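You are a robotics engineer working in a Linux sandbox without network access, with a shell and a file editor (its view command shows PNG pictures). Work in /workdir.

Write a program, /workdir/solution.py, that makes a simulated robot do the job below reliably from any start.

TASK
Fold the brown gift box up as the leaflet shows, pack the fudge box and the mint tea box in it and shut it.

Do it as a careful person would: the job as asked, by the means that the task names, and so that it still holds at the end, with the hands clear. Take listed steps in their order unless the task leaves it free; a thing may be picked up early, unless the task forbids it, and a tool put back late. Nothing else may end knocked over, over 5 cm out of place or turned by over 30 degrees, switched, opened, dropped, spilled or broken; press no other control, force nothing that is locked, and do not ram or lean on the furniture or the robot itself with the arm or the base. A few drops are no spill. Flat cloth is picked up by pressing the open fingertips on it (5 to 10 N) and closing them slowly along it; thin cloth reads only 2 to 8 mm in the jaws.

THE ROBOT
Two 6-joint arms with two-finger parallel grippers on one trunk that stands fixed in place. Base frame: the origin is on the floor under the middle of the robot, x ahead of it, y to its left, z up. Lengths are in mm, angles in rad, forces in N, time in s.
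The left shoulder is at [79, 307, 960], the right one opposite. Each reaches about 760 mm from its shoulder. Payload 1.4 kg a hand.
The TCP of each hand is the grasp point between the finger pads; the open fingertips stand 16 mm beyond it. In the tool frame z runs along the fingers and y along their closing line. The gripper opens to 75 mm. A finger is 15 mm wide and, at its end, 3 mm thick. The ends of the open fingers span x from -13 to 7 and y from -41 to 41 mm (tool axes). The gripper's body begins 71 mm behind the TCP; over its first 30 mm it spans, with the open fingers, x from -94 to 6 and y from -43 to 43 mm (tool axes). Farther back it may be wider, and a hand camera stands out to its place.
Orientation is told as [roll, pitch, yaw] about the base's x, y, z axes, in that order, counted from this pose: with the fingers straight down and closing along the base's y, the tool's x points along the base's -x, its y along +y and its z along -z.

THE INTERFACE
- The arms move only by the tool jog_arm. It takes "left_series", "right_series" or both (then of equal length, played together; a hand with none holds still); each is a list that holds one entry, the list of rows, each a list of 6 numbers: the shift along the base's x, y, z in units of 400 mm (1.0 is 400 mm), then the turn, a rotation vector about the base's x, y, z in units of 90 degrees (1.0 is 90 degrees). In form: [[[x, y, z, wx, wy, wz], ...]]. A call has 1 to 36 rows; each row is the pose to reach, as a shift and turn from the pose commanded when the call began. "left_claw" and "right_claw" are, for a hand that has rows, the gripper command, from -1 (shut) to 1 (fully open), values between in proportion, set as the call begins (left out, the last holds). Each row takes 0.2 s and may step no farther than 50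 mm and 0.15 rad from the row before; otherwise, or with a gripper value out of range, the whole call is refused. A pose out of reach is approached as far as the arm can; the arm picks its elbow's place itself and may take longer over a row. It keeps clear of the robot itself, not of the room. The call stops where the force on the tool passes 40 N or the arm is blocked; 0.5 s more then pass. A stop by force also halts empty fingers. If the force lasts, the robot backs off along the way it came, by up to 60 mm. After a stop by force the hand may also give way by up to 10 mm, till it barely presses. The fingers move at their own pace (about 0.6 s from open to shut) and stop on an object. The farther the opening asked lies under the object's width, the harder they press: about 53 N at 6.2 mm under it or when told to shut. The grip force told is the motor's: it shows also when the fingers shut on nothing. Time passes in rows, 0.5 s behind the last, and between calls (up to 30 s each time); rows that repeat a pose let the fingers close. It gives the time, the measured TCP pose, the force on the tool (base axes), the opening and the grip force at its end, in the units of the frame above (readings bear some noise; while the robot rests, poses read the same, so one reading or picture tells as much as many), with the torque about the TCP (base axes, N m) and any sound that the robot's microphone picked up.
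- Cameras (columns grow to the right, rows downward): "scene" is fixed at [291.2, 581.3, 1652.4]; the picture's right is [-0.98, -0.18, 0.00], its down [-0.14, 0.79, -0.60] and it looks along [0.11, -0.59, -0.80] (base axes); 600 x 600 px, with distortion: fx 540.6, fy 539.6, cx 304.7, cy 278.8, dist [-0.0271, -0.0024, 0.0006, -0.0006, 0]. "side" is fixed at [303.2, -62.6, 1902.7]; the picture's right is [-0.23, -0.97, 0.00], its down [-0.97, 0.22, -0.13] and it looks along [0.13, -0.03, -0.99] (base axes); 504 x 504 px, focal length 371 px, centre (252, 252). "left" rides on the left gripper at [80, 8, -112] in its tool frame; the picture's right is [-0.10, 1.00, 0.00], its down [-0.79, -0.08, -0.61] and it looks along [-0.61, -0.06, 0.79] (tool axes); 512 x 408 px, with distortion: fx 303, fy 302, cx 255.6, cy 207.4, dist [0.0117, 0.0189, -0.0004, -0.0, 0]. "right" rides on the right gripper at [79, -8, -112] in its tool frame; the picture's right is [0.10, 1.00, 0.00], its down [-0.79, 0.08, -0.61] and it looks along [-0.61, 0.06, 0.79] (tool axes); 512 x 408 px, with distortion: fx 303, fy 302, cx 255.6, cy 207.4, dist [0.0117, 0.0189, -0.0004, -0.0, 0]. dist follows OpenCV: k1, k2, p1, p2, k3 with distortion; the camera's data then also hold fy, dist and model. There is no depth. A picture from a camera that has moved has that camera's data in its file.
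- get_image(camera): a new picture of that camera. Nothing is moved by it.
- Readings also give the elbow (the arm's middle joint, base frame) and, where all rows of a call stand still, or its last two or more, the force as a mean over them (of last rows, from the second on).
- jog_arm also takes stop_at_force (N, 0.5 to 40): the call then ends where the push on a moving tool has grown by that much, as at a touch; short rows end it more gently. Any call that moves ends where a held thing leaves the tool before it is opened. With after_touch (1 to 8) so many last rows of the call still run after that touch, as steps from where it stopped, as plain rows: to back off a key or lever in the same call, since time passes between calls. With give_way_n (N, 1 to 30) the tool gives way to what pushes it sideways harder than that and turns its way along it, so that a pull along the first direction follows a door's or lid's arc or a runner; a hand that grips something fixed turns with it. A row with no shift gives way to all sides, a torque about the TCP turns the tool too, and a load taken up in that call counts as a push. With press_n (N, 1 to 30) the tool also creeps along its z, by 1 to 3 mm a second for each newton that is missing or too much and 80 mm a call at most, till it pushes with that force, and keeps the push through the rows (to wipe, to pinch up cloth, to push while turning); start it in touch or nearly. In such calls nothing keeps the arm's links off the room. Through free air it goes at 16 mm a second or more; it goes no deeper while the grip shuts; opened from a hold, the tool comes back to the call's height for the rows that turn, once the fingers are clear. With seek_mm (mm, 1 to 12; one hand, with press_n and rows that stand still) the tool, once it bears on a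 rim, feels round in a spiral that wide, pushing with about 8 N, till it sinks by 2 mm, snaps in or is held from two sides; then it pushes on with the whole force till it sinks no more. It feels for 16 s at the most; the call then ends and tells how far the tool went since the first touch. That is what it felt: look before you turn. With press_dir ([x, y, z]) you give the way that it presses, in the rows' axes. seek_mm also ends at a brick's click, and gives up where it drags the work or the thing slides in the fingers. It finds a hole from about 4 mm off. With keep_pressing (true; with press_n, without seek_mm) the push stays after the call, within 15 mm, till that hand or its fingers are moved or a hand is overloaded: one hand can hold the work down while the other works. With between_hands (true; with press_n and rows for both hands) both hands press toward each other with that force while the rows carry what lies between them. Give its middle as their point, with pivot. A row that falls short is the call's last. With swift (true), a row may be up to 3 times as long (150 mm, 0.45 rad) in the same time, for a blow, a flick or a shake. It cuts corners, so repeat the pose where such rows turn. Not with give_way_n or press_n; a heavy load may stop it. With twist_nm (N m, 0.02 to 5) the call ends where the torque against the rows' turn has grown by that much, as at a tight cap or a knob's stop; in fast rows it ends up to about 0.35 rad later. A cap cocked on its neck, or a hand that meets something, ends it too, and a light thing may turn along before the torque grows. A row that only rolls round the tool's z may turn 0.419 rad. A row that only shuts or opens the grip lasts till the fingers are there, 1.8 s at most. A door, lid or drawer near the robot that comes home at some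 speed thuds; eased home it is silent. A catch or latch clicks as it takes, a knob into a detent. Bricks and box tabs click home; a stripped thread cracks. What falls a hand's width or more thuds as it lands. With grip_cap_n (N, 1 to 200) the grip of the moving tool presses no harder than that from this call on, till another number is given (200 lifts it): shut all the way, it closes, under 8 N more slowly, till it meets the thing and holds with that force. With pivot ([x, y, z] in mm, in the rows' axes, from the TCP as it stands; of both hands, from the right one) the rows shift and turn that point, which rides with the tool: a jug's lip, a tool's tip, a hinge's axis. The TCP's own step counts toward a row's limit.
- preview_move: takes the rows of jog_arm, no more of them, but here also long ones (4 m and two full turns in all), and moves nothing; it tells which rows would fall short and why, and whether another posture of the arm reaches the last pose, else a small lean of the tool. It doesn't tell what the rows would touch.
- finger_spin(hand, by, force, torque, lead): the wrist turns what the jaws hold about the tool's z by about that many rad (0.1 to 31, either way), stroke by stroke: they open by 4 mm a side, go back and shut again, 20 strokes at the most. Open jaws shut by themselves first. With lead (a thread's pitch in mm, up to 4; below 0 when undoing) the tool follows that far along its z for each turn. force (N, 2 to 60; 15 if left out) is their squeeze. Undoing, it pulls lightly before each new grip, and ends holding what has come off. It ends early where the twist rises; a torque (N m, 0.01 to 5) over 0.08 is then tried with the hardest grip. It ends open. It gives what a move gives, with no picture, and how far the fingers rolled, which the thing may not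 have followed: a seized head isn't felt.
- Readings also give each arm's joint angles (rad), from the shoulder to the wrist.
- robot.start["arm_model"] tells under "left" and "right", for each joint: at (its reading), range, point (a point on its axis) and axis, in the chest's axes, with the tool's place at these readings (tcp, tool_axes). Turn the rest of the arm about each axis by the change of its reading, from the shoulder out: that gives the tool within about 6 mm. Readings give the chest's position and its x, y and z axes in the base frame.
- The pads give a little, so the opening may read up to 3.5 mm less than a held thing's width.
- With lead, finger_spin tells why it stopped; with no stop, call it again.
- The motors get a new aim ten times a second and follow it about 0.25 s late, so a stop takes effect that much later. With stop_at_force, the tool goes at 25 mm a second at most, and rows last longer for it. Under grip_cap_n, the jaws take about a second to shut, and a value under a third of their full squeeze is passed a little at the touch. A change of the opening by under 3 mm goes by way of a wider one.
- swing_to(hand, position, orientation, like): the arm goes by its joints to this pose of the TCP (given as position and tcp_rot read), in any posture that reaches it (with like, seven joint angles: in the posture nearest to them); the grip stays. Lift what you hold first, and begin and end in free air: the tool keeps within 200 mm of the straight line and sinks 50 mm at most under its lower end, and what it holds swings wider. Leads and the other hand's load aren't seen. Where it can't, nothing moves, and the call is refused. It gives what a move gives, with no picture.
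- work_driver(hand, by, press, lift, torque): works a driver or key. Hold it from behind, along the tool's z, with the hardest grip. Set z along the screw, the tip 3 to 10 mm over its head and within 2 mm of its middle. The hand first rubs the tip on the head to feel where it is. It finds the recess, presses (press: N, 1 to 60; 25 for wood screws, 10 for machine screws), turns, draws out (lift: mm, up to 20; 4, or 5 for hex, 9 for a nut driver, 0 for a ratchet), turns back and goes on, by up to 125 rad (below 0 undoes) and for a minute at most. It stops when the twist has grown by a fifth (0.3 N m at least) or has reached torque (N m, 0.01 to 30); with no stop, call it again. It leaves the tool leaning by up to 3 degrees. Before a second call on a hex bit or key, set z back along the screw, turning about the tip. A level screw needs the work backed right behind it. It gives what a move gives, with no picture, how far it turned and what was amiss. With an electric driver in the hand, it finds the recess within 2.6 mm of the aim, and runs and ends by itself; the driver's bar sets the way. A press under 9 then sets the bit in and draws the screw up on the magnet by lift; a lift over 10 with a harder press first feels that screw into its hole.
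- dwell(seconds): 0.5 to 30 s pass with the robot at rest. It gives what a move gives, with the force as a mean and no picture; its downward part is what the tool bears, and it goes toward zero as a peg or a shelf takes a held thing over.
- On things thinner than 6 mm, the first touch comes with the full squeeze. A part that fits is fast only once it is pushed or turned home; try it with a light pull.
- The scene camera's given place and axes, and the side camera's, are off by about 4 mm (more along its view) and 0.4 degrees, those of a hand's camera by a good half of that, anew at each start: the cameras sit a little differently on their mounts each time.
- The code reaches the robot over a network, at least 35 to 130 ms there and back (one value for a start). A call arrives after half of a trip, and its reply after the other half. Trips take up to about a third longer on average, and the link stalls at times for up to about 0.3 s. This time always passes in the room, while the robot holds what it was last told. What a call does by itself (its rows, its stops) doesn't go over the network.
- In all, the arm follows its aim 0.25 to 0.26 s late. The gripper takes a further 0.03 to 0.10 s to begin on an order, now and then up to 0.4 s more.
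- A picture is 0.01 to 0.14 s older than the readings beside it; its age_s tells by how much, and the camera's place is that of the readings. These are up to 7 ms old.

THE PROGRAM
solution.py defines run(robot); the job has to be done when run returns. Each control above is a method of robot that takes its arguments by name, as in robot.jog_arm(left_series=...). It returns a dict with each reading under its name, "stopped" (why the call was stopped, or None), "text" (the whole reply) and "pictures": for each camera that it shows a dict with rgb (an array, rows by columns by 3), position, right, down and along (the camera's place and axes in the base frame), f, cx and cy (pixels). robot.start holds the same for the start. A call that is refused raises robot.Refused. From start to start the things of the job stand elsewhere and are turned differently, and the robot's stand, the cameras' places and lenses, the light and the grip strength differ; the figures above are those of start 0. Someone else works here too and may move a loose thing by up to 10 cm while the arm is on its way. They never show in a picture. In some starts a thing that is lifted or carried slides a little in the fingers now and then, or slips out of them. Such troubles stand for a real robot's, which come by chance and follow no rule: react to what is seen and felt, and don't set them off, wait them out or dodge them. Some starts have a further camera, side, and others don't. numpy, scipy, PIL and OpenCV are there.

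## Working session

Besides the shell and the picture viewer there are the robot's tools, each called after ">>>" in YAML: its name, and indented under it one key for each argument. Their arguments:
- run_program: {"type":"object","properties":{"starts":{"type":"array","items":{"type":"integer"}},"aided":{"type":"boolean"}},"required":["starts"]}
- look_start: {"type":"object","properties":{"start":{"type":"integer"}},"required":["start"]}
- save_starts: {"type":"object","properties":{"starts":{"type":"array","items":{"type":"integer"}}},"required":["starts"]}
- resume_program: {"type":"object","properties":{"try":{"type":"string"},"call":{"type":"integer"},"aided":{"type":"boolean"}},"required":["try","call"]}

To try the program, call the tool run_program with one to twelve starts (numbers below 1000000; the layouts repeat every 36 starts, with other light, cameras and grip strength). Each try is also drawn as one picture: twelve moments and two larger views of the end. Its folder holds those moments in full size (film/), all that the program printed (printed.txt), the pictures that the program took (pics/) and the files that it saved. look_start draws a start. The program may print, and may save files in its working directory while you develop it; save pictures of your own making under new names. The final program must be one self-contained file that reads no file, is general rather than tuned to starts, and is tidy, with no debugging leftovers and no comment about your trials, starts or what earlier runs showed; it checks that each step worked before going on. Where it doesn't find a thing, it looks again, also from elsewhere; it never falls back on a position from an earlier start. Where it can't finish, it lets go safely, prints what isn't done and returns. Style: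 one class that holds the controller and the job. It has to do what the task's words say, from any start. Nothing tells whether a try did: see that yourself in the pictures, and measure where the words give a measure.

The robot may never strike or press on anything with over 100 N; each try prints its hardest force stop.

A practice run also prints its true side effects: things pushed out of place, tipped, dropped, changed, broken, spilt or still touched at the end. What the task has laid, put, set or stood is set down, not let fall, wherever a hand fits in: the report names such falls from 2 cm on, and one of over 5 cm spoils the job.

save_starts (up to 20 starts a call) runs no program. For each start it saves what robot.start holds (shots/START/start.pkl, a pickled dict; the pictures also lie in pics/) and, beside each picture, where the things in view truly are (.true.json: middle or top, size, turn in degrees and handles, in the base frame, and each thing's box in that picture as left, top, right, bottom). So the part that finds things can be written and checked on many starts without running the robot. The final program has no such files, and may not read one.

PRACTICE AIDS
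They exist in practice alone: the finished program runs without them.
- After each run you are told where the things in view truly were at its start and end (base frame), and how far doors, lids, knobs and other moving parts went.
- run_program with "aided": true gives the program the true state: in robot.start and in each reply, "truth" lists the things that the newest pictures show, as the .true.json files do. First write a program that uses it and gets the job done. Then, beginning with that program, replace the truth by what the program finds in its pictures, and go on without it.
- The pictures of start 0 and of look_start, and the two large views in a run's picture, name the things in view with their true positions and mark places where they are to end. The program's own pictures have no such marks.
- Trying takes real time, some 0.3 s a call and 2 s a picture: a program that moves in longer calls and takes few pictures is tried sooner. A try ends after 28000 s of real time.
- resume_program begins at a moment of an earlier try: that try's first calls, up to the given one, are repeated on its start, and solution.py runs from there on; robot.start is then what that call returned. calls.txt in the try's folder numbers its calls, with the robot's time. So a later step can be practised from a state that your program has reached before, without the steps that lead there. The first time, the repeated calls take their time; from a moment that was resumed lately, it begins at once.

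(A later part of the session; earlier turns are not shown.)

```bash
cd /workdir && ls src tools && wc -l src/*.py && cat src/f_pack.py
```

```text
src:
a_head.py
b_arm.py
c_eye.py
d_prep.py
e_fold.py
f_pack.py
g_lid.py
h_job.py

tools:
apex.py
build.py
chk.py
col.py
col2.py
common.py
dev.py
devtail.py
final.py
fitflat.py
hid.py
jid.py
last.sh
lay.pkl
layouts.pkl
log.sh
model.py
ov.py
p.sh
rect.py
seg.py
sheet.py
show.py
stiff.py
sub.py
summ.py
t1.py
t2.py
t3.py
tops.py
tops2.py
wr.py
  164 src/a_head.py
  204 src/b_arm.py
  406 src/c_eye.py
   46 src/d_prep.py
  344 src/e_fold.py
  174 src/f_pack.py
  160 src/g_lid.py
  249 src/h_job.py
 1747 total

    # ------------------------------------------------------------------ the small boxes

    def room(self, hand, pose):
        """How much room a hand has in this pose: to the trunk, the wall and the leaflet, and in its joints."""
        q = self.posture(hand, *pose[:2])
        if q is None:
            return -np.inf
        tip, axes, axis, point = self.chain(hand, q)
        balls = np.r_[tip + np.array([(80, 0, -128), (-15, 0, -100), (-70, 0, -90)]) @ axes.T,
                      [point[4] - 40 * axis[4], point[4] + 40 * axis[4]]]
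        trunk = np.hypot(np.maximum(balls[:, 0] - 152, 0), balls[:, 2] - np.clip(balls[:, 2], *TRUNK)) - 15
        ahead, left, up = ((balls - (*self.leaflet[:2], TABLE)) @ turn('z', self.leaflet[2])).T
        leaflet = np.hypot(np.maximum(0.47 * up - 0.88 * ahead, 0), np.maximum(left, 0))
        limits = self.arms[hand].limits
        return min((np.min([trunk, leaflet, balls[:, 1] - self.table[2]], axis=0) - (20, 48, 48, 36, 36)).min(),
                   2 * np.degrees(np.minimum(q - limits[:, 0], limits[:, 1] - q).min()) - 12, np.degrees(q[2]) - 48)

    def grasp_pose(self, hand, place, lean, back=0.0, height=9.0):
        axes = tool(0, lean, 0)
        return self.at(hand, vec(0, 0, height) - back * axes[:, 2], axes, box=place)

    def choose_grasp(self, hand, place, leans):
        """The way round and the lean with most room for gripping a small box across its width, or None."""
        def failures(pose, lean):
            return sum(lean == other and np.abs(pose - where).max() < 25 for where, other in self.grasps_tried)

        poses = [vec(*place[:2], yaw) for yaw in (place[2] + 90) % 180 + vec(-270, -90, 90) if abs(yaw) < 115]
        grasps = [(pose, lean) for lean in leans for pose in poses if failures(pose, lean) < 2]
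        rooms = [min(40, *(self.room(hand, self.grasp_pose(hand, *grasp, *off)) for off in ((0, 9), (70, 9), (70, 45))))
                 for grasp in grasps]
        return grasps[int(np.argmax(rooms))] if max(rooms, default=0) > 0 else None

    def find_item(self, name, views):
        """Looks for a small box in these pictures, and then with all cameras from one place after another.

        Pictures from afar are coarse: while they agree with the place that is known, that place is kept.
        """
        for spot in [None] + SURVEY + [(450, 330, 230, 0, 25, 0), (330, 330, 230, 0, 0, 45)]:
            if spot:
                self.hover(spot)
                views = [self.look(camera) for camera in (*HANDS, *self.fixed)]
            place = self.spot_item(name, views)
            if place is not None:
                if self.items[name] is None or np.linalg.norm((place - self.items[name])[:2]) > 40:
                    self.items[name] = place
                if spot:
                    self.hover(PARK, self.box[1])
                return
        raise RuntimeError(f'the {name} is not to be seen')

    def in_box(self, points):
        """Points of the base frame in the gift box's frame."""
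        return (points - np.r_[self.box[:2], TABLE]) @ turn('z', self.box[2])

    def is_inside(self, name):
        return self.angles['left inner wall'] > 90 and (np.abs(self.in_box(np.r_[self.items[name][:2], 0])[:2]) < (64, 100)).all()

    def pick(self, hand, name, place, lean):
        """Looks at a small box from close by, grips it and lifts it a little."""
        self.grasps_tried.append((place, lean))
        floor, gap, lifted = (3, ITEMS[name][1] + 14, 92) if self.is_inside(name) else (0, OPEN, 35)
        self.swing({hand: self.grasp_pose(hand, place, lean, 70, 45 + lifted - 35)}, {hand: gap})
        for _ in range(3):
            self.move({hand: self.grasp_pose(hand, place, lean, 70)}, rest=1)
            before, view = place, self.look(hand)
            place, fit = self.fit_item(name, view, lambda x: self.item_corners(name, x, floor), place, (16, 16, 8))
            self.trace(f'item {place} {fit:.2f}')
            if fit < 0.7:
                self.items[name] = self.spot_item(name, [view])
                raise RuntimeError(f'the {name} is no longer where it was')
            self.items[name] = place
            if np.linalg.norm(place - before) < 15:
                break
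        self.move({hand: [self.grasp_pose(hand, place, lean, back, 9 + floor) for back in (40, 0)]}, step=12, rest=1)
        self.grip({hand: 0}, rows=5, grip_cap_n=30)
        self.trace('gripped')
        self.load = hand, name, place, lean
        self.move({hand: self.grasp_pose(hand, place, lean, 0, lifted)}, step=12)
        self.check_grip(hand, name)

    def grips(self, hand, name):
        return abs(self.gap(hand) - ITEMS[name][1] + 1) < 5

    def check_grip(self, hand, name):
        if not self.grips(hand, name):
            raise RuntimeError(f'the {name} is not in the hand')

    def put_back(self, hand, name, place, lean):
        """Lays a small box that is still in the hand down where it was picked up."""
        if self.grips(hand, name):
            height = 95 if self.place_of(hand)[1] < 200 else 40
            self.lift(hand, max(height - self.place_of(hand)[2], 0))
            self.move({hand: [self.grasp_pose(hand, place, lean, 0, z) for z in (height, 9)]}, step=12, rest=2)

    def in_hand(self, hand, name, axes):
        """How far the middle of a held box's bottom lies from the fingertips, as its near end shows."""
        def corners(x):
            return view.tip + (CORNERS * ITEMS[name] + (x[0], 0, x[1] - 9)) @ axes @ view.tool.T

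        self.check_grip(hand, name)
        view = self.look(hand)
        view.clear[int(self.project(view, view.tip)[0][1]) - 30:] = False
        x, fit = self.fit_item(name, view, corners, np.zeros(2), (6, 4))
        self.trace(f'in hand {x} {fit:.2f}')
        return vec(x[0], 0, x[1]) * (fit > 0.7) - (0, 0, 9)

    def set_down(self, hand, name, lean, frame, spots, floor=0.0):
        """Carries the held box by way of these spots in a frame, lowers it till it bears and lets go."""
        axes = tool(0, lean, 0)
        middle = self.in_hand(hand, name, axes)

        def pose(spot, press=0.0):
            return self.at(hand, spot - middle, axes, press * DOWN, frame)

        goal = vec(*spots[-1][:2], floor)
        self.move({hand: [pose(vec(*spot)) for spot in spots] + [pose(goal + (0, 0, 12))]}, step=12)
        self.check_grip(hand, name)
        self.move({hand: [pose(goal), pose(goal, 3)]}, step=4, rest=1)
        self.trace('down')
        self.load, self.grasps_tried = None, []
        self.grip({hand: ITEMS[name][1] + 9}, grip_cap_n=200)
        self.move({hand: [pose(goal), pose(goal + (-8, 0, 30)), pose(goal + (-25, 0, 100))]}, step=15)

    def store(self, hand, name, spot):
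        """Lays a small box at a spot beside the work, lengthwise ahead."""
        leans = [lean for lean in (30, 15, 0, 45, -15) if self.room(hand, self.grasp_pose(hand, spot, lean)) > 0]
        grasp = self.choose_grasp(hand, self.items[name], leans)
        if grasp is None:
            self.turn_near(hand, name)
            return
        self.pick(hand, name, *grasp)
        self.move({hand: self.grasp_pose(hand, spot, grasp[1], 0, 40)}, step=15)
        self.set_down(hand, name, grasp[1], spot, [(0, 0, 25)])
        self.items[name] = spot

    def turn_near(self, hand, name):
        """Hooks a fingertip behind the near end of a small box that lies too far off, and swings that end closer."""
        x, y, yaw = self.items[name]
        bearing = np.degrees(np.arctan2(*(vec(x, y) - self.arms[hand].point[1, :2])[::-1]))
        slant = (yaw - bearing + 90) % 180 - 90
        pivot = vec(x, y, 0) + turn('z', bearing + slant) @ vec(27, 0, 0)

        def pose(angle, off=0.0, height=4.0):
            point = turn('z', angle) @ vec(-65, -np.sign(slant) * (ITEMS[name][1] / 2 + 3 + off), height) + (24, 0, 0)
            return self.touch(hand, point * (1, SIDE[hand], 1), tool(0, 50, 0), DOWN, box=(*pivot[:2], bearing))

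        off = next((off for off in range(14, -15, -4) if self.posture(hand, *pose(slant, off + 4, 45)[:2]) is not None), 0)
        self.swing({hand: pose(slant, off - 40, 90)}, {hand: 0})
        self.move({hand: [pose(slant, off, 45), pose(slant, off)]}, step=10, rest=1)
        self.trace('hooked')
        self.move({hand: [pose(angle) for angle in np.linspace(slant, 0, 7)] + [pose(0, 15), pose(0, 15, 70)]}, step=10)
        self.items[name] = None

    def look_inside(self, hand, name):
        """Where a small box lies in the gift box, in its frame, or None."""
        self.move({hand: self.at(hand, (-10, 25, 135), tool(5, 10, -90))}, gaps={hand: OPEN}, rest=1)
        view = self.look(hand)
        rim = np.array([(u, v, 67) for u in (-61, 61) for v in (-93, 93)])
        view.clear &= self.cover(view, rim @ turn('z', self.box[2]).T + (*self.box[:2], TABLE))
        place = self.spot_item(name, [view])
        if place is None:
            return None
        self.items[name], fit = self.fit_item(name, view, lambda x: self.item_corners(name, x, 3), place, (8, 8, 6))
        self.trace(f'inside {self.items[name]} {fit:.2f}')
        return self.in_box(self.item_corners(name, self.items[name]))

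    def pack(self, hand, name, place, lean):
        """Puts a small box into the gift box on this hand's side, against the back wall."""
        u = 65 - ITEMS[name][0] / 2
        self.pick(hand, name, place, lean)
        way = [(-20, 260, 50)] * (not self.is_inside(name)) + [(-20, 190, 95)]
        self.move({hand: [self.at(hand, spot, tool(0, lean, 0)) for spot in way]}, step=20)
        self.set_down(hand, name, lean, self.box, [(u - 20, 190, 86), (u - 15, 40, 88), (u, 40, 80), (u, 40, 50)], 3)
```

```bash
cd /workdir && cat src/a_head.py src/b_arm.py
```

```text
"""Folds a flat mailer box, packs two small boxes in it and shuts it.

The box's own frame has its origin on the table under the middle of the box's floor, u toward
the lid, v to the left and z up. Lengths are in mm, forces in N, hinge angles in degrees.
"""
import re
from contextlib import suppress
from copy import copy
from types import SimpleNamespace

import cv2
import numpy as np
from scipy.ndimage import map_coordinates
from scipy.spatial.transform import Rotation

HANDS = ('left', 'right')
SIDE = {'left': 1, 'right': -1}
OTHER = {'left': 'right', 'right': 'left'}
TABLE = 740.0
TRUNK = (810.0, 855.0)  # the heights between which the plate under the shoulders lies
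FINGERTIP = 16.0
OPEN = 75.0
DOWN = np.array([0.0, 0.0, -1.0])

# The arms: joints in use, their stiffness (N mm / rad), the lag that their friction causes, and
# the play and the share of flex that lie between the motors and the links.
JOINTS = [0, 1, 3, 4, 5, 6]
STIFFNESS = np.array([80e3, 80e3, 80e3, 10e3, 10e3, 10e3])
FRICTION = np.radians([0.4, 1.25, 0.9, 0.8, 0.6, 0.7])
PLAY = np.radians([0.13, 0.02, 0.02, 0.12, 0.12, 0.25])
FLEX = 0.07
# Spread of what the readings hide: joint offsets, sag, tool turn (degrees), tool and base shift.
HIDDEN = np.array([1, 1, 1, 2, 2, 2, 0.1, 1.5, 1.5, 2.5, 2.5, 0.5, 0.6, 0.6, 0.6, 2.5, 2.5, 2.5, 10, 10, 5])
# A finger's outline in the tool frame, from the fingertip: x, thickness, z.
FINGER = np.array([(7, 3, 0), (-8, 3, 0), (-42, 12, -40), (-66, 17, -57), (-94, 22, -66), (-94, 22, -87),
                   (7, 22, -87)], float)
ROCKED = 14.0  # how far the flat lid's weight tips the floor while only the front wall stands
TUCKED = 68.0  # a lid rests farther down than this only with its flap inside the box
LID_HINGE = np.array([66.3, 0.0, 66.5])
THROAT = np.array([7.0, 0.0, -78.0])  # the bar that spans the fingers' roots
APEX = (5.0, 2.1)  # the corner of a fingertip that its camera sees: x, and y beyond the pad

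# Places of the left hand over the table (x, y, height, then out, ahead, yaw as in tool) for the first looks.
SURVEY = [(380, 280, 240, 0, 4, -90), (300, 300, 260, 25, 25, -30), (420, 160, 260, 10, 18, -70)]
PARK = (380, 345, 190, 12, 8, -80)
CALIBRATION = [(300, 200, 230, 20, 10, 0), (300, 130, 130, 0, 25, 0), (340, 150, 130, 35, 0, 0),
               (330, 170, 150, 45, 20, 20), (390, 250, 120, 55, 10, 0), (370, 130, 150, 10, 10, 50),
               (430, 170, 140, 10, 10, -45), (380, 210, 110, 25, 0, -90), (400, 150, 170, 0, 0, -110),
               (320, 200, 190, 10, 0, -60)]

# Poses of the box (x, y, yaw): while its lid lies flat, while its sides are folded, and while it is shut.
FIRST_PLACES = np.array([(358, 35, 25), (355, 60, 30), (355, 95, 33)], float)
SIDES_PLACE = np.array([415.0, 0.0, 0.0])
LID_PLACE = np.array([400.0, 0.0, 0.0])
# Where the hands come low over the table beside the box: from and to x, from and to y.
LOW_WAYS = [(280, 490, 0, 375), (355, 435, -370, 0), (340, 480, -305, 0)]
# Where a fingertip may press on the blank to slide it.
SPOTS = [(0, 190), (0, -190), (95, 130), (95, -130), (-95, 130), (-95, -130), (190, 115), (190, -115), (200, 0), (-90, 0)]
# While the lid is carried down: its tilt, and the push toward its hinge.
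CLOSING = [(12, 2.5), (22, 2.5), (32, 2.8), (44, 2.8), (54, 2.5), (62, 2.2), (71, 2.0)]

CELL = 5.0
MAP_X, MAP_Y = np.meshgrid(np.arange(0, 1050, CELL), np.arange(-700, 700, CELL), indexing='ij')


def vec(*values):
    return np.array(values, float)


def unit(v):
    return np.asarray(v, float) / np.linalg.norm(v)


def expm(w):
    return Rotation.from_rotvec(w).as_matrix()


def logm(matrix):
    return Rotation.from_matrix(matrix).as_rotvec()


def turn(axis, degrees):
    return expm(np.eye(3)['xyz'.index(axis)] * np.radians(degrees))


def cos(degrees):
    return np.cos(np.radians(degrees))


def sin(degrees):
    return np.sin(np.radians(degrees))


def tool(out=0, ahead=0, yaw=0):
    """A left hand's axes: fingers down, turned by yaw, then leaning back and out to its side."""
    return turn('x', -out) @ turn('y', -ahead) @ turn('z', yaw) @ np.diag([-1.0, 1.0, -1.0])


def blank_panels():
    """The blank's panels, parents first: name -> parent, point on the hinge, its axis, outline."""
    def both(half):
        return half + [(u, -v) for u, v in reversed(half)]

    panels = {
        'floor': (None, (64, 0), (0, 1), both([(-64, 103.3), (64, 103.3)])),
        'front wall': ('floor', (-64, 0), (0, 1),
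                       both([(-64, 100), (-128.7, 100), (-128.7, 11), (-121, 8), (-117.7, 1)])),
        'back wall': ('floor', (64, 0), (0, -1), both([(64, 100), (129, 100)])),
        'lid': ('back wall', (129, 0), (0, -1), both([(129, 92), (253.3, 92)])),
        'tuck flap': ('lid', (253.3, 0), (0, -1), both([(253.3, 88), (293, 88), (303, 85.3), (310.3, 78), (313, 68)])),
    }
    ear = [(126, 100), (124, 135), (111, 160), (70, 160), (67, 157), (67, 100)]
    for hand, s in SIDE.items():
        for name, parent, hinge, outline in (
                ('front ear', 'front wall', 99.9, [(-u, v) for u, v in ear]),
                ('back ear', 'back wall', 99.9, ear),
                ('outer wall', 'floor', 103.3, [(-65, 103.3), (-65, 168.3), (65, 168.3), (65, 103.3)]),
                ('wall top', hand + ' outer wall', 168.3, [(-62, 168.3), (-62, 175), (62, 175), (62, 168.3)]),
                ('inner wall', hand + ' wall top', 175,
                 [(-62, 175), (-58, 238), (-46, 238), (-44, 241), (-24, 241), (-22, 238), (22, 238), (24, 241),
                  (44, 241), (46, 238), (58, 238), (62, 175)]),
                ('lid wing', 'lid', 92.1,
                 [(130, 92), (133, 103), (141, 118), (155, 131), (184, 148), (227, 148), (247, 92)])):
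            panels[f'{hand} {name}'] = (parent, (0, s * hinge), (s, 0), [(u, s * v) for u, v in outline])
    return panels


PANELS = blank_panels()
LEAFLET = (420, 193, 275)
ITEMS = {'fudge box': (110, 52, 20), 'mint tea box': (100, 55, 20)}
CORNERS = np.array([(x, y, z) for x in (-0.5, 0.5) for y in (-0.5, 0.5) for z in (0, 1)])


class GiftBoxPacker:
    """Drives the two arms, reads the cameras and does the job step by step."""

    def __init__(self, robot):
        self.robot = robot
        self.troubles = RuntimeError, ValueError, IndexError, cv2.error, robot.Refused
        self.reading = robot.start
        self.fixed = {name: np.zeros(6) for name in robot.start['pictures'] if name not in HANDS}
        self.tones = {}
        self.arms = {}
        for hand in HANDS:
            model, chest = robot.start['arm_model'][hand], np.array(robot.start['chest position'])
            axis = np.array(model['axis'])[JOINTS]
            axes = Rotation.from_matrix(np.array(model['tool_axes']).T).as_matrix()
            self.arms[hand] = SimpleNamespace(
                zero=np.array(model['at'])[JOINTS], limits=np.array(model['range'])[JOINTS],
                point=np.array(model['point'])[JOINTS] + chest, axis=axis / np.linalg.norm(axis, axis=1)[:, None],
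                tip=np.array(model['tcp']) + chest + FINGERTIP * axes[:, 2], axes=axes,
                errors=np.zeros(len(HIDDEN)), doubt=np.diag(HIDDEN ** 2.0), camera_shift=np.zeros(3),
                lag=np.zeros(6), rise=0.0, bears=np.zeros(3))
            self.forget_command(hand)
        self.unsure = False
        self.clicks = 0
        self.box = np.zeros(3)
        self.angles = dict.fromkeys(PANELS, 0.0)
        self.table = None
        self.leaflet = None
        self.items = dict.fromkeys(ITEMS)
        self.load = None
        self.grasps_tried = []

    # ------------------------------------------------------------------ the arms

    def motors(self, hand):
        return np.array(self.reading[hand + '_joint angles'])[JOINTS]

    def joints(self, hand):
        return self.motors(hand) - self.arms[hand].lag

    def gap(self, hand):
        return self.reading[hand + '_finger_gap']

    def forget_command(self, hand, stopped=True):
        """Goes on from where the hand stands. At the start and after a stop the robot's command lies there too."""
        arm = self.arms[hand]
        if stopped:
            axes = Rotation.from_euler('xyz', self.reading[hand + '_tcp_rot']).as_matrix() @ tool()
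            arm.sent = np.array(self.reading[hand + '_position']), axes
        arm.aim, arm.heading, arm.side, arm.push = self.joints(hand), np.zeros(6), np.zeros(6), np.zeros(3)

    def chain(self, hand, q):
        """The fingertip, the tool's axes and the joints' axes and points, as the readings have them."""
        arm = self.arms[hand]
        rotation, shift, axis, point = np.eye(3), np.zeros(3), [], []
        for own_axis, own_point, step in zip(arm.axis, arm.point, expm(arm.axis * (q - arm.zero)[:, None])):
            axis.append(rotation @ own_axis)
            point.append(rotation @ own_point + shift)
            shift = shift + rotation @ (own_point - step @ own_point)
            rotation = rotation @ step
        return rotation @ arm.tip + shift, rotation @ arm.axes, np.array(axis), np.array(point)

    def error_model(self, hand, q):
        """Also the Jacobian, and how each hidden error shifts and turns the fingertip."""
        tip, axes, axis, point = self.chain(hand, q)
        jacobian = np.r_[np.cross(axis, tip - point).T, axis.T]
        load = np.cross(axis, tip + axes @ vec(-44, 0, -126) - point)[:, 2] / 300
        none, degree = np.zeros((3, 3)), np.radians(1)
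        effect = np.c_[degree * jacobian, degree * jacobian * load, np.r_[none, degree * axes], np.r_[axes, none],
                       np.r_[np.eye(3), none]]
        return tip, axes, jacobian, effect

    def true_pose(self, hand, q=None):
        tip, axes, jacobian, effect = self.error_model(hand, self.joints(hand) if q is None else q)
        error = effect @ self.arms[hand].errors
        return tip + error[:3], expm(error[3:]) @ axes, jacobian

    def solve(self, hand, tip, axes, q):
        """Joint angles near q that bring the true fingertip to this pose, or None."""
        scale = vec(300, 300, 300, 1, 1, 1)
        for _ in range(60):
            now, now_axes, jacobian = self.true_pose(hand, q)
            miss = np.r_[tip - now, logm(axes @ now_axes.T)] / scale
            if np.abs(miss).max() < 4e-4:
                limits = self.arms[hand].limits
                return q if min((q - limits[:, 0]).min(), (limits[:, 1] - q).min()) > 0.025 else None
            jacobian = jacobian / scale[:, None]
            step = jacobian.T @ np.linalg.solve(jacobian @ jacobian.T + 1e-4 * np.eye(6), miss)
            q = q + step * min(1, 0.4 / np.abs(step).max())
        return None

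    def posture(self, hand, tip, axes):
        """Joint angles for a pose, with the elbow up, whatever the arm's present ones are."""
        arm = self.arms[hand]
        wrist = tip + axes @ vec(-44, 0, -182) - arm.point[0]
        bearing = np.arctan2(wrist[1], wrist[0]) * np.sign(arm.axis[0, 2])
        for roll in (0, -1.3, 1.3):
            q = self.solve(hand, tip, axes, vec(bearing, 0.6, 1.6, 0.6, 1.57, roll))
            if q is not None:
                return q
        return None

    def reach(self, hand, tip, axes, q=None):
        """Joint angles for a pose, near q if given. Where the wrist would pass its limit, the hand leans a little."""
        for lean in (0, -2, 2, -4, 4, -6, 6, -9, 9):
            leaning = turn('y', lean) @ axes
            found = self.posture(hand, tip, leaning) if q is None else self.solve(hand, tip, leaning, q)
            if found is not None:
                return found
        raise RuntimeError(f'the {hand} arm cannot reach {tip.round()}')

    def move(self, ways, step=30.0, gaps=None, rest=0, **options):
        """Takes each hand along its way: poses of (fingertip, axes, push that it exerts there).

        A hand that holds the box down meanwhile leans against the other hand's sideways push.
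        """
        ways = {hand: way if isinstance(way, list) else [way] for hand, way in ways.items()}
        last = {hand: self.true_pose(hand, self.arms[hand].aim)[:2] + (self.arms[hand].push,) for hand in ways}
        paths = {hand: [] for hand in ways}
        for i in range(max(map(len, ways.values()))):
            goal = {hand: way[min(i, len(way) - 1)] for hand, way in ways.items()}
            change = {hand: (goal[hand][0] - tip, logm(goal[hand][1] @ axes.T), goal[hand][2] - push)
                      for hand, (tip, axes, push) in last.items()}
            count = max(int(np.linalg.norm(part) / size + 0.95) for parts in change.values()
                        for part, size in zip(parts, (step, min(0.12, step / 100), 4))) or 1
            for hand, (tip, axes, push) in last.items():
                shift, spin, more = change[hand]
                for share in np.arange(1, count + 1) / count:
                    q = self.reach(hand, tip + share * shift, expm(share * spin) @ axes,
                                   paths[hand][-1][0] if paths[hand] else self.arms[hand].aim)
                    paths[hand].append((q, push + share * more))
            last = goal
        for hand in list(paths):
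            holder = self.arms[OTHER[hand]]
            if OTHER[hand] not in paths and holder.push[2] < -10:
                paths[OTHER[hand]] = [(holder.aim, np.r_[-0.7 * push[:2], holder.push[2]]) for _, push in paths[hand]]
        self.play({hand: path + path[-1:] * rest for hand, path in paths.items()}, gaps, **options)

    def swing(self, goals, gaps=None):
        """Takes each hand to its pose through free air, by its joints."""
        ends = {hand: self.reach(hand, *goal[:2]) for hand, goal in goals.items()}
        count = int(max(np.abs(q - self.arms[hand].aim).max() for hand, q in ends.items()) / 0.1) + 2
        shares = (1 - np.cos(np.linspace(0, np.pi, count + 1)[1:])) / 2
        self.play({hand: [(self.arms[hand].aim + share * (q - self.arms[hand].aim), np.zeros(3)) for share in shares]
                   for hand, q in ends.items()}, gaps)

    def grip(self, gaps, rows=3, **options):
        self.play({hand: [(self.arms[hand].aim, self.arms[hand].push)] * rows for hand in gaps}, gaps, **options)

    def wait(self, seconds):
        self.reading = self.robot.dwell(seconds=seconds)

    def renew_command(self):
        """After a stop the commanded poses are unsure: commands both hands, in free air, to where they are."""
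        for hand in HANDS if self.unsure else ():
            self.forget_command(hand)
            self.reading = self.robot.swing_to(
                hand=hand, position=list(self.reading[hand + '_position']),
                orientation=list(self.reading[hand + '_tcp_rot']), like=list(self.reading[hand + '_joint angles']))
        self.unsure = False

    def play(self, paths, gaps=None, slips=False, tries=4, **options):
        """Plays joint paths, aiming beyond them by what the joints' friction and the push take away.

        A jolt, or card that slips between the fingers, ends a call; the rest of the paths is then played anew.
        """
        count = len(next(iter(paths.values())))
        poses = {hand: [self.arms[hand].sent] * (count + 1) for hand in HANDS}
        for hand, path in paths.items():
            arm, anchor = self.arms[hand], self.joints(hand)
            for i, (q, push) in enumerate(path):
                moves = np.abs(q - anchor) > np.radians(0.12)
                arm.heading = np.where(moves, np.sign(q - anchor), arm.heading / 2)
                anchor, arm.side = np.where(moves, q, anchor), np.where(moves, arm.heading, arm.side)
                _, axes, jacobian = self.true_pose(hand, q)
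                give = np.r_[push, np.cross(axes @ arm.bears, push)] @ jacobian / STIFFNESS
                arm.lag = arm.side * PLAY + FLEX * give
                tip, axes = self.chain(hand, q + arm.lag + arm.heading * FRICTION + give)[:2]
                poses[hand][i + 1] = tip - FINGERTIP * axes[:, 2], axes
                arm.aim, arm.push = q, push
        rows, sources = {hand: [] for hand in HANDS}, []
        for i in range(count):
            change = {hand: (way[i + 1][0] - way[i][0], logm(way[i + 1][1] @ way[i][1].T))
                      for hand, way in poses.items()}
            parts = 1 + int(max(max(np.linalg.norm(shift) / 48, np.linalg.norm(spin) / 0.145)
                                for shift, spin in change.values()))
            sources += [i] * parts
            for hand, (shift, spin) in change.items():
                rows[hand] += [(poses[hand][i][0] + share * shift, expm(share * spin) @ poses[hand][i][1])
                               for share in np.arange(1, parts + 1) / parts]
        for hand, gap in (gaps or {}).items():
            options[hand + '_claw'] = float(np.clip(2 * gap / OPEN - 1, -1, 1))
        for first in range(0, len(sources), 36):
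            series = {}
            for hand, arm in self.arms.items():
                batch = rows[hand][first:first + 36]
                series[hand + '_series'] = [[np.r_[(place - arm.sent[0]) / 400,
                                                   logm(axes @ arm.sent[1].T) / (np.pi / 2)].tolist()
                                             for place, axes in batch]]
                arm.sent = batch[-1]
            self.reading = self.robot.jog_arm(**series, **options)
            self.clicks += self.reading['text'].count('click')
            reason = self.reading['stopped'] or ('out of reach' if 'out of reach' in self.reading['text'] else None)
            if not reason:
                continue
            whole = {hand: paths.get(hand, [(arm.aim, arm.push)] * count) for hand, arm in self.arms.items()}
            for hand in HANDS:
                self.forget_command(hand, bool(self.reading['stopped']))
            self.unsure = True
            if slips and 'left the tool' in reason:
                return
            row = re.search(r'row (\d+).*(left the tool|force on the tool|blocked)', reason)
            done = sources[min(first + int(row[1]), len(sources) - 1)] if row else 0
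            astray = {i: max(np.linalg.norm(self.true_pose(hand)[0] - self.true_pose(hand, path[i][0])[0])
                             for hand, path in whole.items()) for i in range(done, max(done - 4, -1), -1)}
            done = min(astray, key=lambda i: max(astray[i], 30))
            slipped = 'left the tool' in reason
            tries -= not (slipped and done > 1)
            if not row or astray[done] > 55 or not tries or (slipped and self.load):
                raise RuntimeError(f'the arms stopped: {reason}')
            ease = 0.75 if row[2] == 'blocked' else 1.0
            return self.play({hand: [(q, ease * push) for q, push in path[done:]] for hand, path in whole.items()},
                             slips=slips, tries=tries, **options)

    def at(self, hand, tip, axes, push=(0, 0, 0), box=None):
        """A pose that is told in the box's frame for the left hand; the right hand's is its mirror image."""
        x, y, yaw = self.box if box is None else box
        mirror = np.diag([1.0, SIDE[hand], 1.0])
        frame = turn('z', yaw) @ mirror
        return vec(x, y, TABLE + self.arms[hand].rise) + frame @ tip, frame @ axes @ mirror, frame @ push

    def place_of(self, hand):
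        """Where the fingertip is in the box's frame, told as for the left hand."""
        origin, _, _ = self.at(hand, (0, 0, 0), np.eye(3))
        return turn('z', -self.box[2]) @ (self.true_pose(hand)[0] - origin) * vec(1, SIDE[hand], 1)
```

```bash
cd /workdir && cat src/g_lid.py src/h_job.py
```

```text
    # ------------------------------------------------------------------ the lid

    @staticmethod
    def flap_frame(lid, flap):
        """Where the tuck flap's hinge is and how the flap is turned; lid is the lid's tilt from upright."""
        return LID_HINGE + turn('y', -lid) @ vec(0, 0, 124.3), turn('y', -lid - flap)

    def flap_grip(self, hand, lid, flap, press=0.0, back=0.0, most=90):
        """The pose of a hand that grips the tuck flap and presses toward the lid's hinge; most limits its tilt."""
        hinge, rotation = self.flap_frame(lid, flap)
        axes = turn('y', -min(lid + flap, most)) @ tool(55, 0, -90)
        return self.at(hand, hinge + rotation @ vec(0, 35, 44) - back * axes[:, 2], axes, turn('y', -lid) @ DOWN * press)

    def beside_lid(self, hand):
        return self.at(hand, (20, 190, 240), tool(45, 20, -90))

    def steepest(self, hand, pose):
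        """The largest tilt, less a margin, at which a hand reaches pose(tilt)."""
        return next((tilt - 2 for tilt in range(88, 30, -2) if self.posture(hand, *pose(tilt)[:2]) is not None), 30)

    def hold_lid(self, hand, press):
        """Grips the open lid by its tuck flap and presses the box down through it. Gives how far the hand can tilt."""
        angles = self.angles['lid'] - 2, self.angles['tuck flap']
        most = self.steepest(hand, lambda tilt: self.flap_grip(hand, *angles, 0, 75, tilt + 4))
        self.move({hand: [self.beside_lid(hand), self.flap_grip(hand, *angles, 0, 75, most)]}, gaps={hand: OPEN})
        self.move({hand: self.flap_grip(hand, *angles, 0, 0, most)}, step=15)
        self.grip_card(hand)
        self.move({hand: self.flap_grip(hand, *angles, press, 0, most)})
        self.trace('lid held')
        return most

    def hold_side_wall(self, hand, force, lean):
        """Holds the box down with shut fingers on a side wall's front end."""
        def pose(height, out=0.0, press=0.0):
            axes = tool(lean, 12, -90)
            return self.at(hand, vec(-48, 100 + out, height) - axes @ vec(7, 0, -29), axes, press * DOWN)

        self.move({hand: [pose(104, 25), pose(101), pose(86)]}, gaps={hand: 0}, step=20)
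        self.move({hand: [pose(68), pose(68, 0, force)]}, step=6, rest=1)
        self.trace('box held')

    def raise_lid(self, hand):
        """Bends a lid that leans forward far back, so that it comes to rest upright."""
        other, lid, flap = OTHER[hand], self.angles['lid'], self.angles['tuck flap']
        self.move({other: self.at(other, (-70, 190, 130), tool(50, 12, -90))}, gaps={other: 0})
        self.hold_side_wall(other, 9, 64)
        most = self.hold_lid(hand, 2)
        self.move({hand: [self.flap_grip(hand, angle, flap, 3, 0, most) for angle in np.linspace(lid, -10 - lid, 5)]}, step=12)
        self.trace('lid raised')
        self.wait(3)
        self.move({hand: self.flap_grip(hand, 0, flap, most=most)}, step=12)
        self.angles['lid'] = 0
        self.let_go(hand, OPEN)
        self.trace('lid free')
        self.leave_wall(other)

    def leave_wall(self, hand):
        self.lift(hand, 15)
        self.draw_back(hand, 70)

    def fold_wing(self, hand):
        self.sweep(hand, vec(69, 92, 138), ((60, 60, 60), (25, 30, 35), (0, 0, 0)), 3.0, 147)
        self.angles[hand + ' lid wing'] = 88

    def bend_flap(self, hand):
        """Bends the tuck flap in the grip as far as the wrist goes, presses it on with the upper finger and stays there."""
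        def pressing(flap, tilt, force, gap=36, lid=8):
            firm = np.clip((flap - rest) / (rest + 25), 0.2, 1)  # a crease that was bent before is softer
            hinge, rotation = self.flap_frame(firm * lid, flap)
            point, axes = hinge + rotation @ vec(1.5, 35, 39), turn('y', -tilt) @ tool(55, 0, -90)
            push = firm * force * unit(LID_HINGE + (-3 * firm * lid, 35, 0) - point)
            return self.pad(hand, point - 7 * axes[:, 0], axes, 1, push, gap)

        rest = self.angles['tuck flap']
        most = self.steepest(hand, lambda tilt: pressing(104, tilt, 0))
        self.hold_lid(hand, 4)
        start = self.angles['lid'], rest
        self.angles.update({'lid': 0, 'tuck flap': 60})
        self.move({hand: [self.flap_grip(hand, *angles, 5) for angles in np.linspace(start, (-4, most + 10), 6)]}, step=12, rest=8)
        self.trace(f'flap softened {most}')
        self.move({hand: self.flap_grip(hand, 9, most - 4, 5)}, step=12, rest=1)
        self.trace('flap bent')
        self.check_card(hand)
        self.move({hand: pressing(most - 1, most + 3, 4.5, 10)}, gaps={hand: 10}, rest=1)
        self.trace('flap a')
        self.move({hand: pressing(90, most, 4.5)}, gaps={hand: 36}, step=8, rest=1)
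        self.trace('flap b')
        for force in np.arange(4.5, 8.6, 0.5):
            self.move({hand: pressing(102, most, force)}, step=5, rest=1)
            self.trace(f'flap {force:.1f}')
            if self.miss(hand)[2] < 2 * force - 4.5:
                break
        self.move({hand: pressing(104, most, 0.8 * force, lid=-1)}, step=6, rest=1)
        self.trace('upright')
        if abs(self.miss(hand)[2]) > 10:
            self.angles.update({'lid': 10, 'tuck flap': 45})
            raise RuntimeError('the tuck flap does not bend')

    def astride_lid(self, hand, lid, down=0.0, off=0.0, gap=43, bend=0.0):
        """The pose of a hand that has the lid and its folded flap between its jaws and pushes toward the lid's hinge."""
        hinge, rotation = self.flap_frame(lid, 115)
        point = hinge + rotation @ vec(1.5, 22, 43)
        axes = turn('y', np.interp(lid, (0, 30), (12, 21)) - lid) @ tool(np.interp(lid, (0, 50), (48, 40)) + off / 6, 0, -90)
        push = turn('y', -lid) @ vec(-bend, 0, -down)
        return self.pad(hand, point - 6 * axes[:, 0] - off * axes[:, 2], axes, -1, push, gap)

    def take_lid(self, hand):
        """Takes the lid and its folded flap over from the other hand, which then holds the box down by a side wall."""
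        other = OTHER[hand]
        self.move({hand: [self.beside_lid(hand), self.astride_lid(hand, 0, off=60, gap=58)]}, gaps={hand: 64})
        self.move({hand: self.astride_lid(hand, 0, off=6, gap=58)}, step=12)
        self.trace('astride')
        tip, axes, push = *self.true_pose(other, self.arms[other].aim)[:2], self.arms[other].push
        for down, share, gap in ((0, 0.9, 52), (0, 0.8, 43), (2.5, 0, 43)):
            self.move({hand: self.astride_lid(hand, 0, down, gap=gap), other: (tip, axes, share * push)}, gaps={hand: gap}, rest=1)
            self.trace('handed')
        self.move({other: [(tip - back * axes[:, 2], turn('y', ease) @ axes, np.zeros(3)) for back, ease in ((25, 6), (90, 30))]},
                  step=12)
        self.hold_side_wall(other, 6, 56)

    def lower_lid(self, hand):
        """Carries the lid down between the jaws till its flap is inside the front wall."""
        other, way = OTHER[hand], [self.beside_lid(hand), self.astride_lid(hand, 0, off=60), self.astride_lid(hand, 0)]
        bend = 2.4
        for lid, down in CLOSING:
            if lid > 35 and self.arms[other].push.any():
                self.leave_wall(other)
            self.move({hand: self.astride_lid(hand, lid, down, bend=bend)}, step=8, rest=1)
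            way.append(self.astride_lid(hand, lid))
            squeeze = self.reading[hand + '_gripper_force']
            self.trace(f'{lid:.0f} ({squeeze})')
            behind, _, outward = self.miss(hand) @ turn('z', self.box[2]) @ turn('y', -lid)
            bend = np.clip(bend + (behind - np.clip(behind, -11, -3)) / 8, 1, 2.4)
            if outward < -15 or self.astray(hand) > 30 or squeeze > 20:
                self.move({hand: way[::-1]}, step=12, gaps={hand: OPEN})
                self.angles['lid'] = 0.5 * (lid - 13)
                raise RuntimeError('the tuck flap slipped from the fingers')

    def press_shut(self, hand):
        """Takes the nearly shut lid over from the other hand and presses it home."""
        def on_lid(lid, force=0.0, off=0.0):
            fold = turn('y', -lid)
            return self.touch(hand, LID_HINGE + fold @ vec(1.5 + off, 55, 100), tool(46, -5, -90), -fold[:, 0], force * DOWN)

        other = OTHER[hand]
        self.move({hand: [self.at(hand, (-15, 170, 180), tool(46, -5, -90)), on_lid(62, off=25), on_lid(62)]}, gaps={hand: 0})
        self.move({hand: [on_lid(68, 1), on_lid(75, 3.5)]}, step=6, rest=1)
        self.trace('taken')
        self.draw_back(other, 40, step=10, gaps={other: 49})
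        self.draw_back(other, 35, step=15, gaps={other: OPEN})
        self.trace('let go')
        self.move({hand: [on_lid(82, 4.5), on_lid(90, 6), on_lid(91, 9)]}, step=5, rest=2)
        self.trace('shut')
        self.wait(6)
        ajar = self.miss(hand)[2] > 8
        self.move({hand: [on_lid(90), on_lid(90, off=50)]}, step=8, rest=1)
        self.angles.update({'lid': 80 if ajar else 90, 'tuck flap': 90})
        if ajar:
            raise RuntimeError('the lid does not go all the way down')

    # ------------------------------------------------------------------ the steps of the job

    def survey(self, *hinges):
        """Parks both hands and finds the box again, wherever it has got to. Gives the pictures."""
        self.park()
        self.renew_command()
        if min(map(self.gap, HANDS)) < OPEN - 5:
            self.grip(dict.fromkeys(HANDS, OPEN), rows=2)
        box, angles = self.box, dict(self.angles)
        for place, wide in ((None, False), (None, True), (SURVEY[0], True), (SURVEY[1], True)):
            if place:
                self.hover(place)
            self.box, self.angles, views = box, dict(angles), self.look_at_table()
            if self.measure(*hinges, views=views, wide=wide) > 0.25:
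                return views
        self.box, self.angles = box, angles
        raise RuntimeError('the gift box is not to be seen')

    def confirm(self, undone, least=-0.45):
        """Checks that these hinges are folded, and no longer at the angles named."""
        views = self.survey()
        failed = {name: angle for name, angle in undone.items() if self.shows(views, name, angle) < least}
        if failed:
            self.angles.update(failed)
            raise RuntimeError(f'not folded: {", ".join(failed)}')

    def measure_lid(self):
        """Measures the angles of the lid and of its tuck flap from above both sides."""
        self.survey('lid')
        self.hover((self.box[0] + 50, 130, 360, 45, 30, -90), self.box[1])
        self.measure('lid', 'tuck flap')
        self.hover(PARK, self.box[1])

    def place_box(self, hand, place):
        """Finds the box, and slides it by its front wall if it stands far from this place."""
        self.survey()
        if (np.abs(self.box - place) > (14, 20, 6)).any():
            self.hold_front_wall(hand, place)
            self.let_go(hand)
            self.survey()

    def plan_slide(self):
        """The poses by which the blank gets past the leaflet to where both hands reach its front and back walls."""
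        def clash(box):
            return (self.footprint(self.panels(box), 0) & leaflet).sum()

        def cost(way):
            return sum(np.linalg.norm(b - a) + sum(map(clash, np.linspace(a, b, 7)[1:]))
                       for a, b in zip([self.box] + way, way))

        leaflet = self.footprint(self.leaflet_faces()[:1], 15)
        goal = min(FIRST_PLACES, key=clash)
        ways = [[goal]]
        if abs(goal[2] - self.box[2]) > 50:
            ways += [[vec(x, y, self.box[2]), vec(x, y, goal[2]), goal] for x in (290, 320) for y in range(20, 201, 45)]
        way = min(ways, key=cost)
        return [pose for a, b in zip([self.box] + way, way) for pose in np.linspace(a, b, int(abs(b[2] - a[2]) / 45) + 2)[1:]]

    def free_spot(self, hand, name, area):
        """The place nearest to a small box that is outside this area, on the table and easy to reach."""
        def cost(spot):
            outline = self.footprint([self.item_corners(name, spot)[[0, 2, 6, 4]]], 12)
            room = min(15, *(self.room(hand, self.grasp_pose(hand, spot, 30, back)) for back in (0, 70)))
            return 5 * (outline & area).sum() - 20 * room + np.linalg.norm(spot[:2] - self.items[name][:2]) / 5

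        area = area | ~self.footprint([self.rectangle(*self.table)], 0)
        return min((vec(x, SIDE[hand] * y, 0) for x in (380, 420, 460, 500) for y in range(305, 506, 20)), key=cost)

    def make_room(self, way, views):
        """Lays the small boxes aside if the blank or the hands will pass where they lie."""
        poses = [pose for a, b in zip([self.box] + way, way) for pose in np.linspace(a, b, 5)]
        area = self.footprint([self.rectangle(*low) for low in LOW_WAYS]
                              + [panel for pose in poses for panel in self.panels(pose)], 12)
        for hand, name in zip(HANDS, ITEMS):
            for _ in range(4):
                self.find_item(name, views)
                if not (self.footprint([self.item_corners(name, self.items[name])[[0, 2, 6, 4]]], 0) & area).any():
                    break
                spot = self.free_spot(hand, name, area)
                if np.linalg.norm(spot[:2] - self.items[name][:2]) < 15:
                    break
                self.store(hand, name, spot)
                views = self.survey()

    def lay_blank(self):
        for _ in range(4):
            views = self.survey()
            way = self.plan_slide()
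            self.make_room(way, views)
            miss = self.box - way[-1]
            too_near = miss[0] + 1.8 * miss[2] < -15  # the right hand must fit between the trunk and the front wall
            if (np.abs(miss) < (12, 20, 5)).all() and not too_near:
                return
            self.drag(way[0])
            for pose in way[1:]:
                self.survey()
                self.drag(pose)
        raise RuntimeError('the blank did not get to its place')

    def stand_front_wall(self):
        self.angles['floor'] = 0
        self.lay_blank()
        if self.angles['front wall'] < 15:
            self.move({'left': self.at('left', (-95, -65, 80), tool(18, 0, -90))})
            self.pinch_up('left', (-64, -65), (-128.7, -65), tool(18, 0, -90))
            self.angles['front wall'] = 20
        if self.angles['back wall'] < 10:
            self.pinch_up('left', (64, 121), (125, 121), tool(0, 0, -90))
            self.angles['back wall'] = 15
        self.fold_front_wall()
        self.confirm({'front wall': 10})

    def stand_back_wall(self):
        self.angles['floor'] = ROCKED
        self.survey()
        self.fold_back_wall()
        self.confirm({'back wall': 30})

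    def start_side(self, hand):
        """Bends an inner wall up a little, so that a finger gets under it later."""
        self.place_box(OTHER[hand], SIDES_PLACE + (3, 0, 0))
        self.move({hand: self.at(hand, (0, 205, 90), tool(0, 25, 0))})
        self.pinch_up(hand, (0, 175), (0, 238), tool(0, 25, 0), 48)
        self.angles[hand + ' inner wall'] = 20

    def fold_ears(self, hand):
        self.survey()
        self.hold_front_wall(OTHER[hand], SIDES_PLACE)
        for wall in ('back', 'front'):
            if self.angles[f'{hand} {wall} ear'] < 45:
                self.fold_ear(hand, wall)
        self.angles['back wall'] = 70
        self.let_go(OTHER[hand])
        self.confirm({f'{hand} {wall} ear': 0 for wall in ('back', 'front')})

    def stand_side(self, hand):
        self.survey()
        self.hold_front_wall(OTHER[hand], SIDES_PLACE)
        self.clicks = 0
        self.raise_side(hand)
        self.let_go(OTHER[hand])
        self.confirm({hand + ' outer wall': 10})

    def lock_side(self, hand):
        """Rolls a side wall over its ears and clicks it home. For the first side the back wall is held upright."""
        other = OTHER[hand]
        if self.angles[other + ' inner wall'] < 90:
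            self.place_box(other, SIDES_PLACE)
            self.hold_back_ear(other)
        else:
            self.survey()
            self.hold_front_wall(other, SIDES_PLACE + (5, 0, 0))
        self.roll_side(hand)
        self.let_go(other, 35)
        self.park(other)
        self.press_home(hand)

    def pack_item(self, hand, name):
        for _ in range(4):
            self.find_item(name, self.survey())
            grasp = self.choose_grasp(hand, self.items[name], (30,))
            if grasp:
                break
            self.store(hand, name, self.free_spot(hand, name, self.footprint(self.panels(), 120)))
        else:
            raise RuntimeError(f'the {name} cannot be gripped')
        self.pack(hand, name, *grasp)
        corners = self.look_inside(hand, name)
        if corners is None or corners[:, 0].min() < -58:
            raise RuntimeError(f'the {name} does not lie in its place')

    def turn_wing(self, hand):
        self.place_box(OTHER[hand], LID_PLACE)
        self.hold_lid(OTHER[hand], 11)
        self.fold_wing(hand)
        self.park(hand)
        self.let_go(OTHER[hand])
        self.confirm({hand + ' lid wing': 0})

    def shut_lid(self):
        for _ in range(3 if self.angles['tuck flap'] else 0):
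            self.measure_lid()
            if not 7 < self.angles['lid'] < TUCKED:
                break
            self.raise_lid('right')
        if self.angles['lid'] < TUCKED:
            self.place_box('left', LID_PLACE)
            self.bend_flap('right')
            self.take_lid('left')
            self.lower_lid('left')
        self.press_shut('right')
        self.park()
        self.wait(5)
        self.confirm({'lid': 52}, 0.4)

    # ------------------------------------------------------------------ the job

    def steps(self):
        return [
            ('find the gift box', self.calibrate),
            ('lay the blank in reach', self.lay_blank),
            ('fold up the front wall', self.stand_front_wall),
            ('fold up the back wall', self.stand_back_wall),
            *((f'lift the {hand} side', self.start_side, hand) for hand in HANDS),
            *((f'fold in the {hand} ears', self.fold_ears, hand) for hand in HANDS),
            ('fold up the right side', self.stand_side, 'right'),
            ('lock the right side', self.lock_side, 'right'),
            ('fold up the left side', self.stand_side, 'left'),
            ('lock the left side', self.lock_side, 'left'),
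            *((f'pack the {name}', self.pack_item, hand, name) for hand, name in zip(HANDS, ITEMS)),
            *((f'fold in the {hand} lid wing', self.turn_wing, hand) for hand in HANDS),
            ('tuck the flap in and shut the lid', self.shut_lid),
        ]

    def withdraw(self):
        """Lets go with both hands and parks them, whatever they were doing."""
        load, self.load = self.load, None
        if load:
            with suppress(*self.troubles):
                self.put_back(*load)
        for hand in sorted(HANDS, key=lambda hand: -self.arms[hand].push[2]):
            self.arms[hand].bears = np.zeros(3)
            if self.place_of(hand)[1] < 290 or self.place_of(hand)[2] < 150:
                with suppress(*self.troubles):
                    self.let_go(hand, min(self.gap(hand) + 35, OPEN))
                with suppress(*self.troubles):
                    self.park(hand)
        with suppress(*self.troubles):
            self.hover(PARK, self.box[1])
        with suppress(*self.troubles):
            self.renew_command()

    def attempt(self, what, step, *arguments):
        """Tries a step up to five times. Gives whether it worked."""
        for _ in range(5):
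            try:
                step(*arguments)
                return True
            except self.troubles as trouble:
                print(f'Trouble in the step "{what}": {trouble}.')
                self.withdraw()
        return False

    def run(self):
        steps = self.steps()
        while steps and self.attempt(*steps[0]):
            steps.pop(0)
        print('Not done: ' + ', '.join(step[0] for step in steps) + '.' if steps else 'The gift box is packed and shut.')
```

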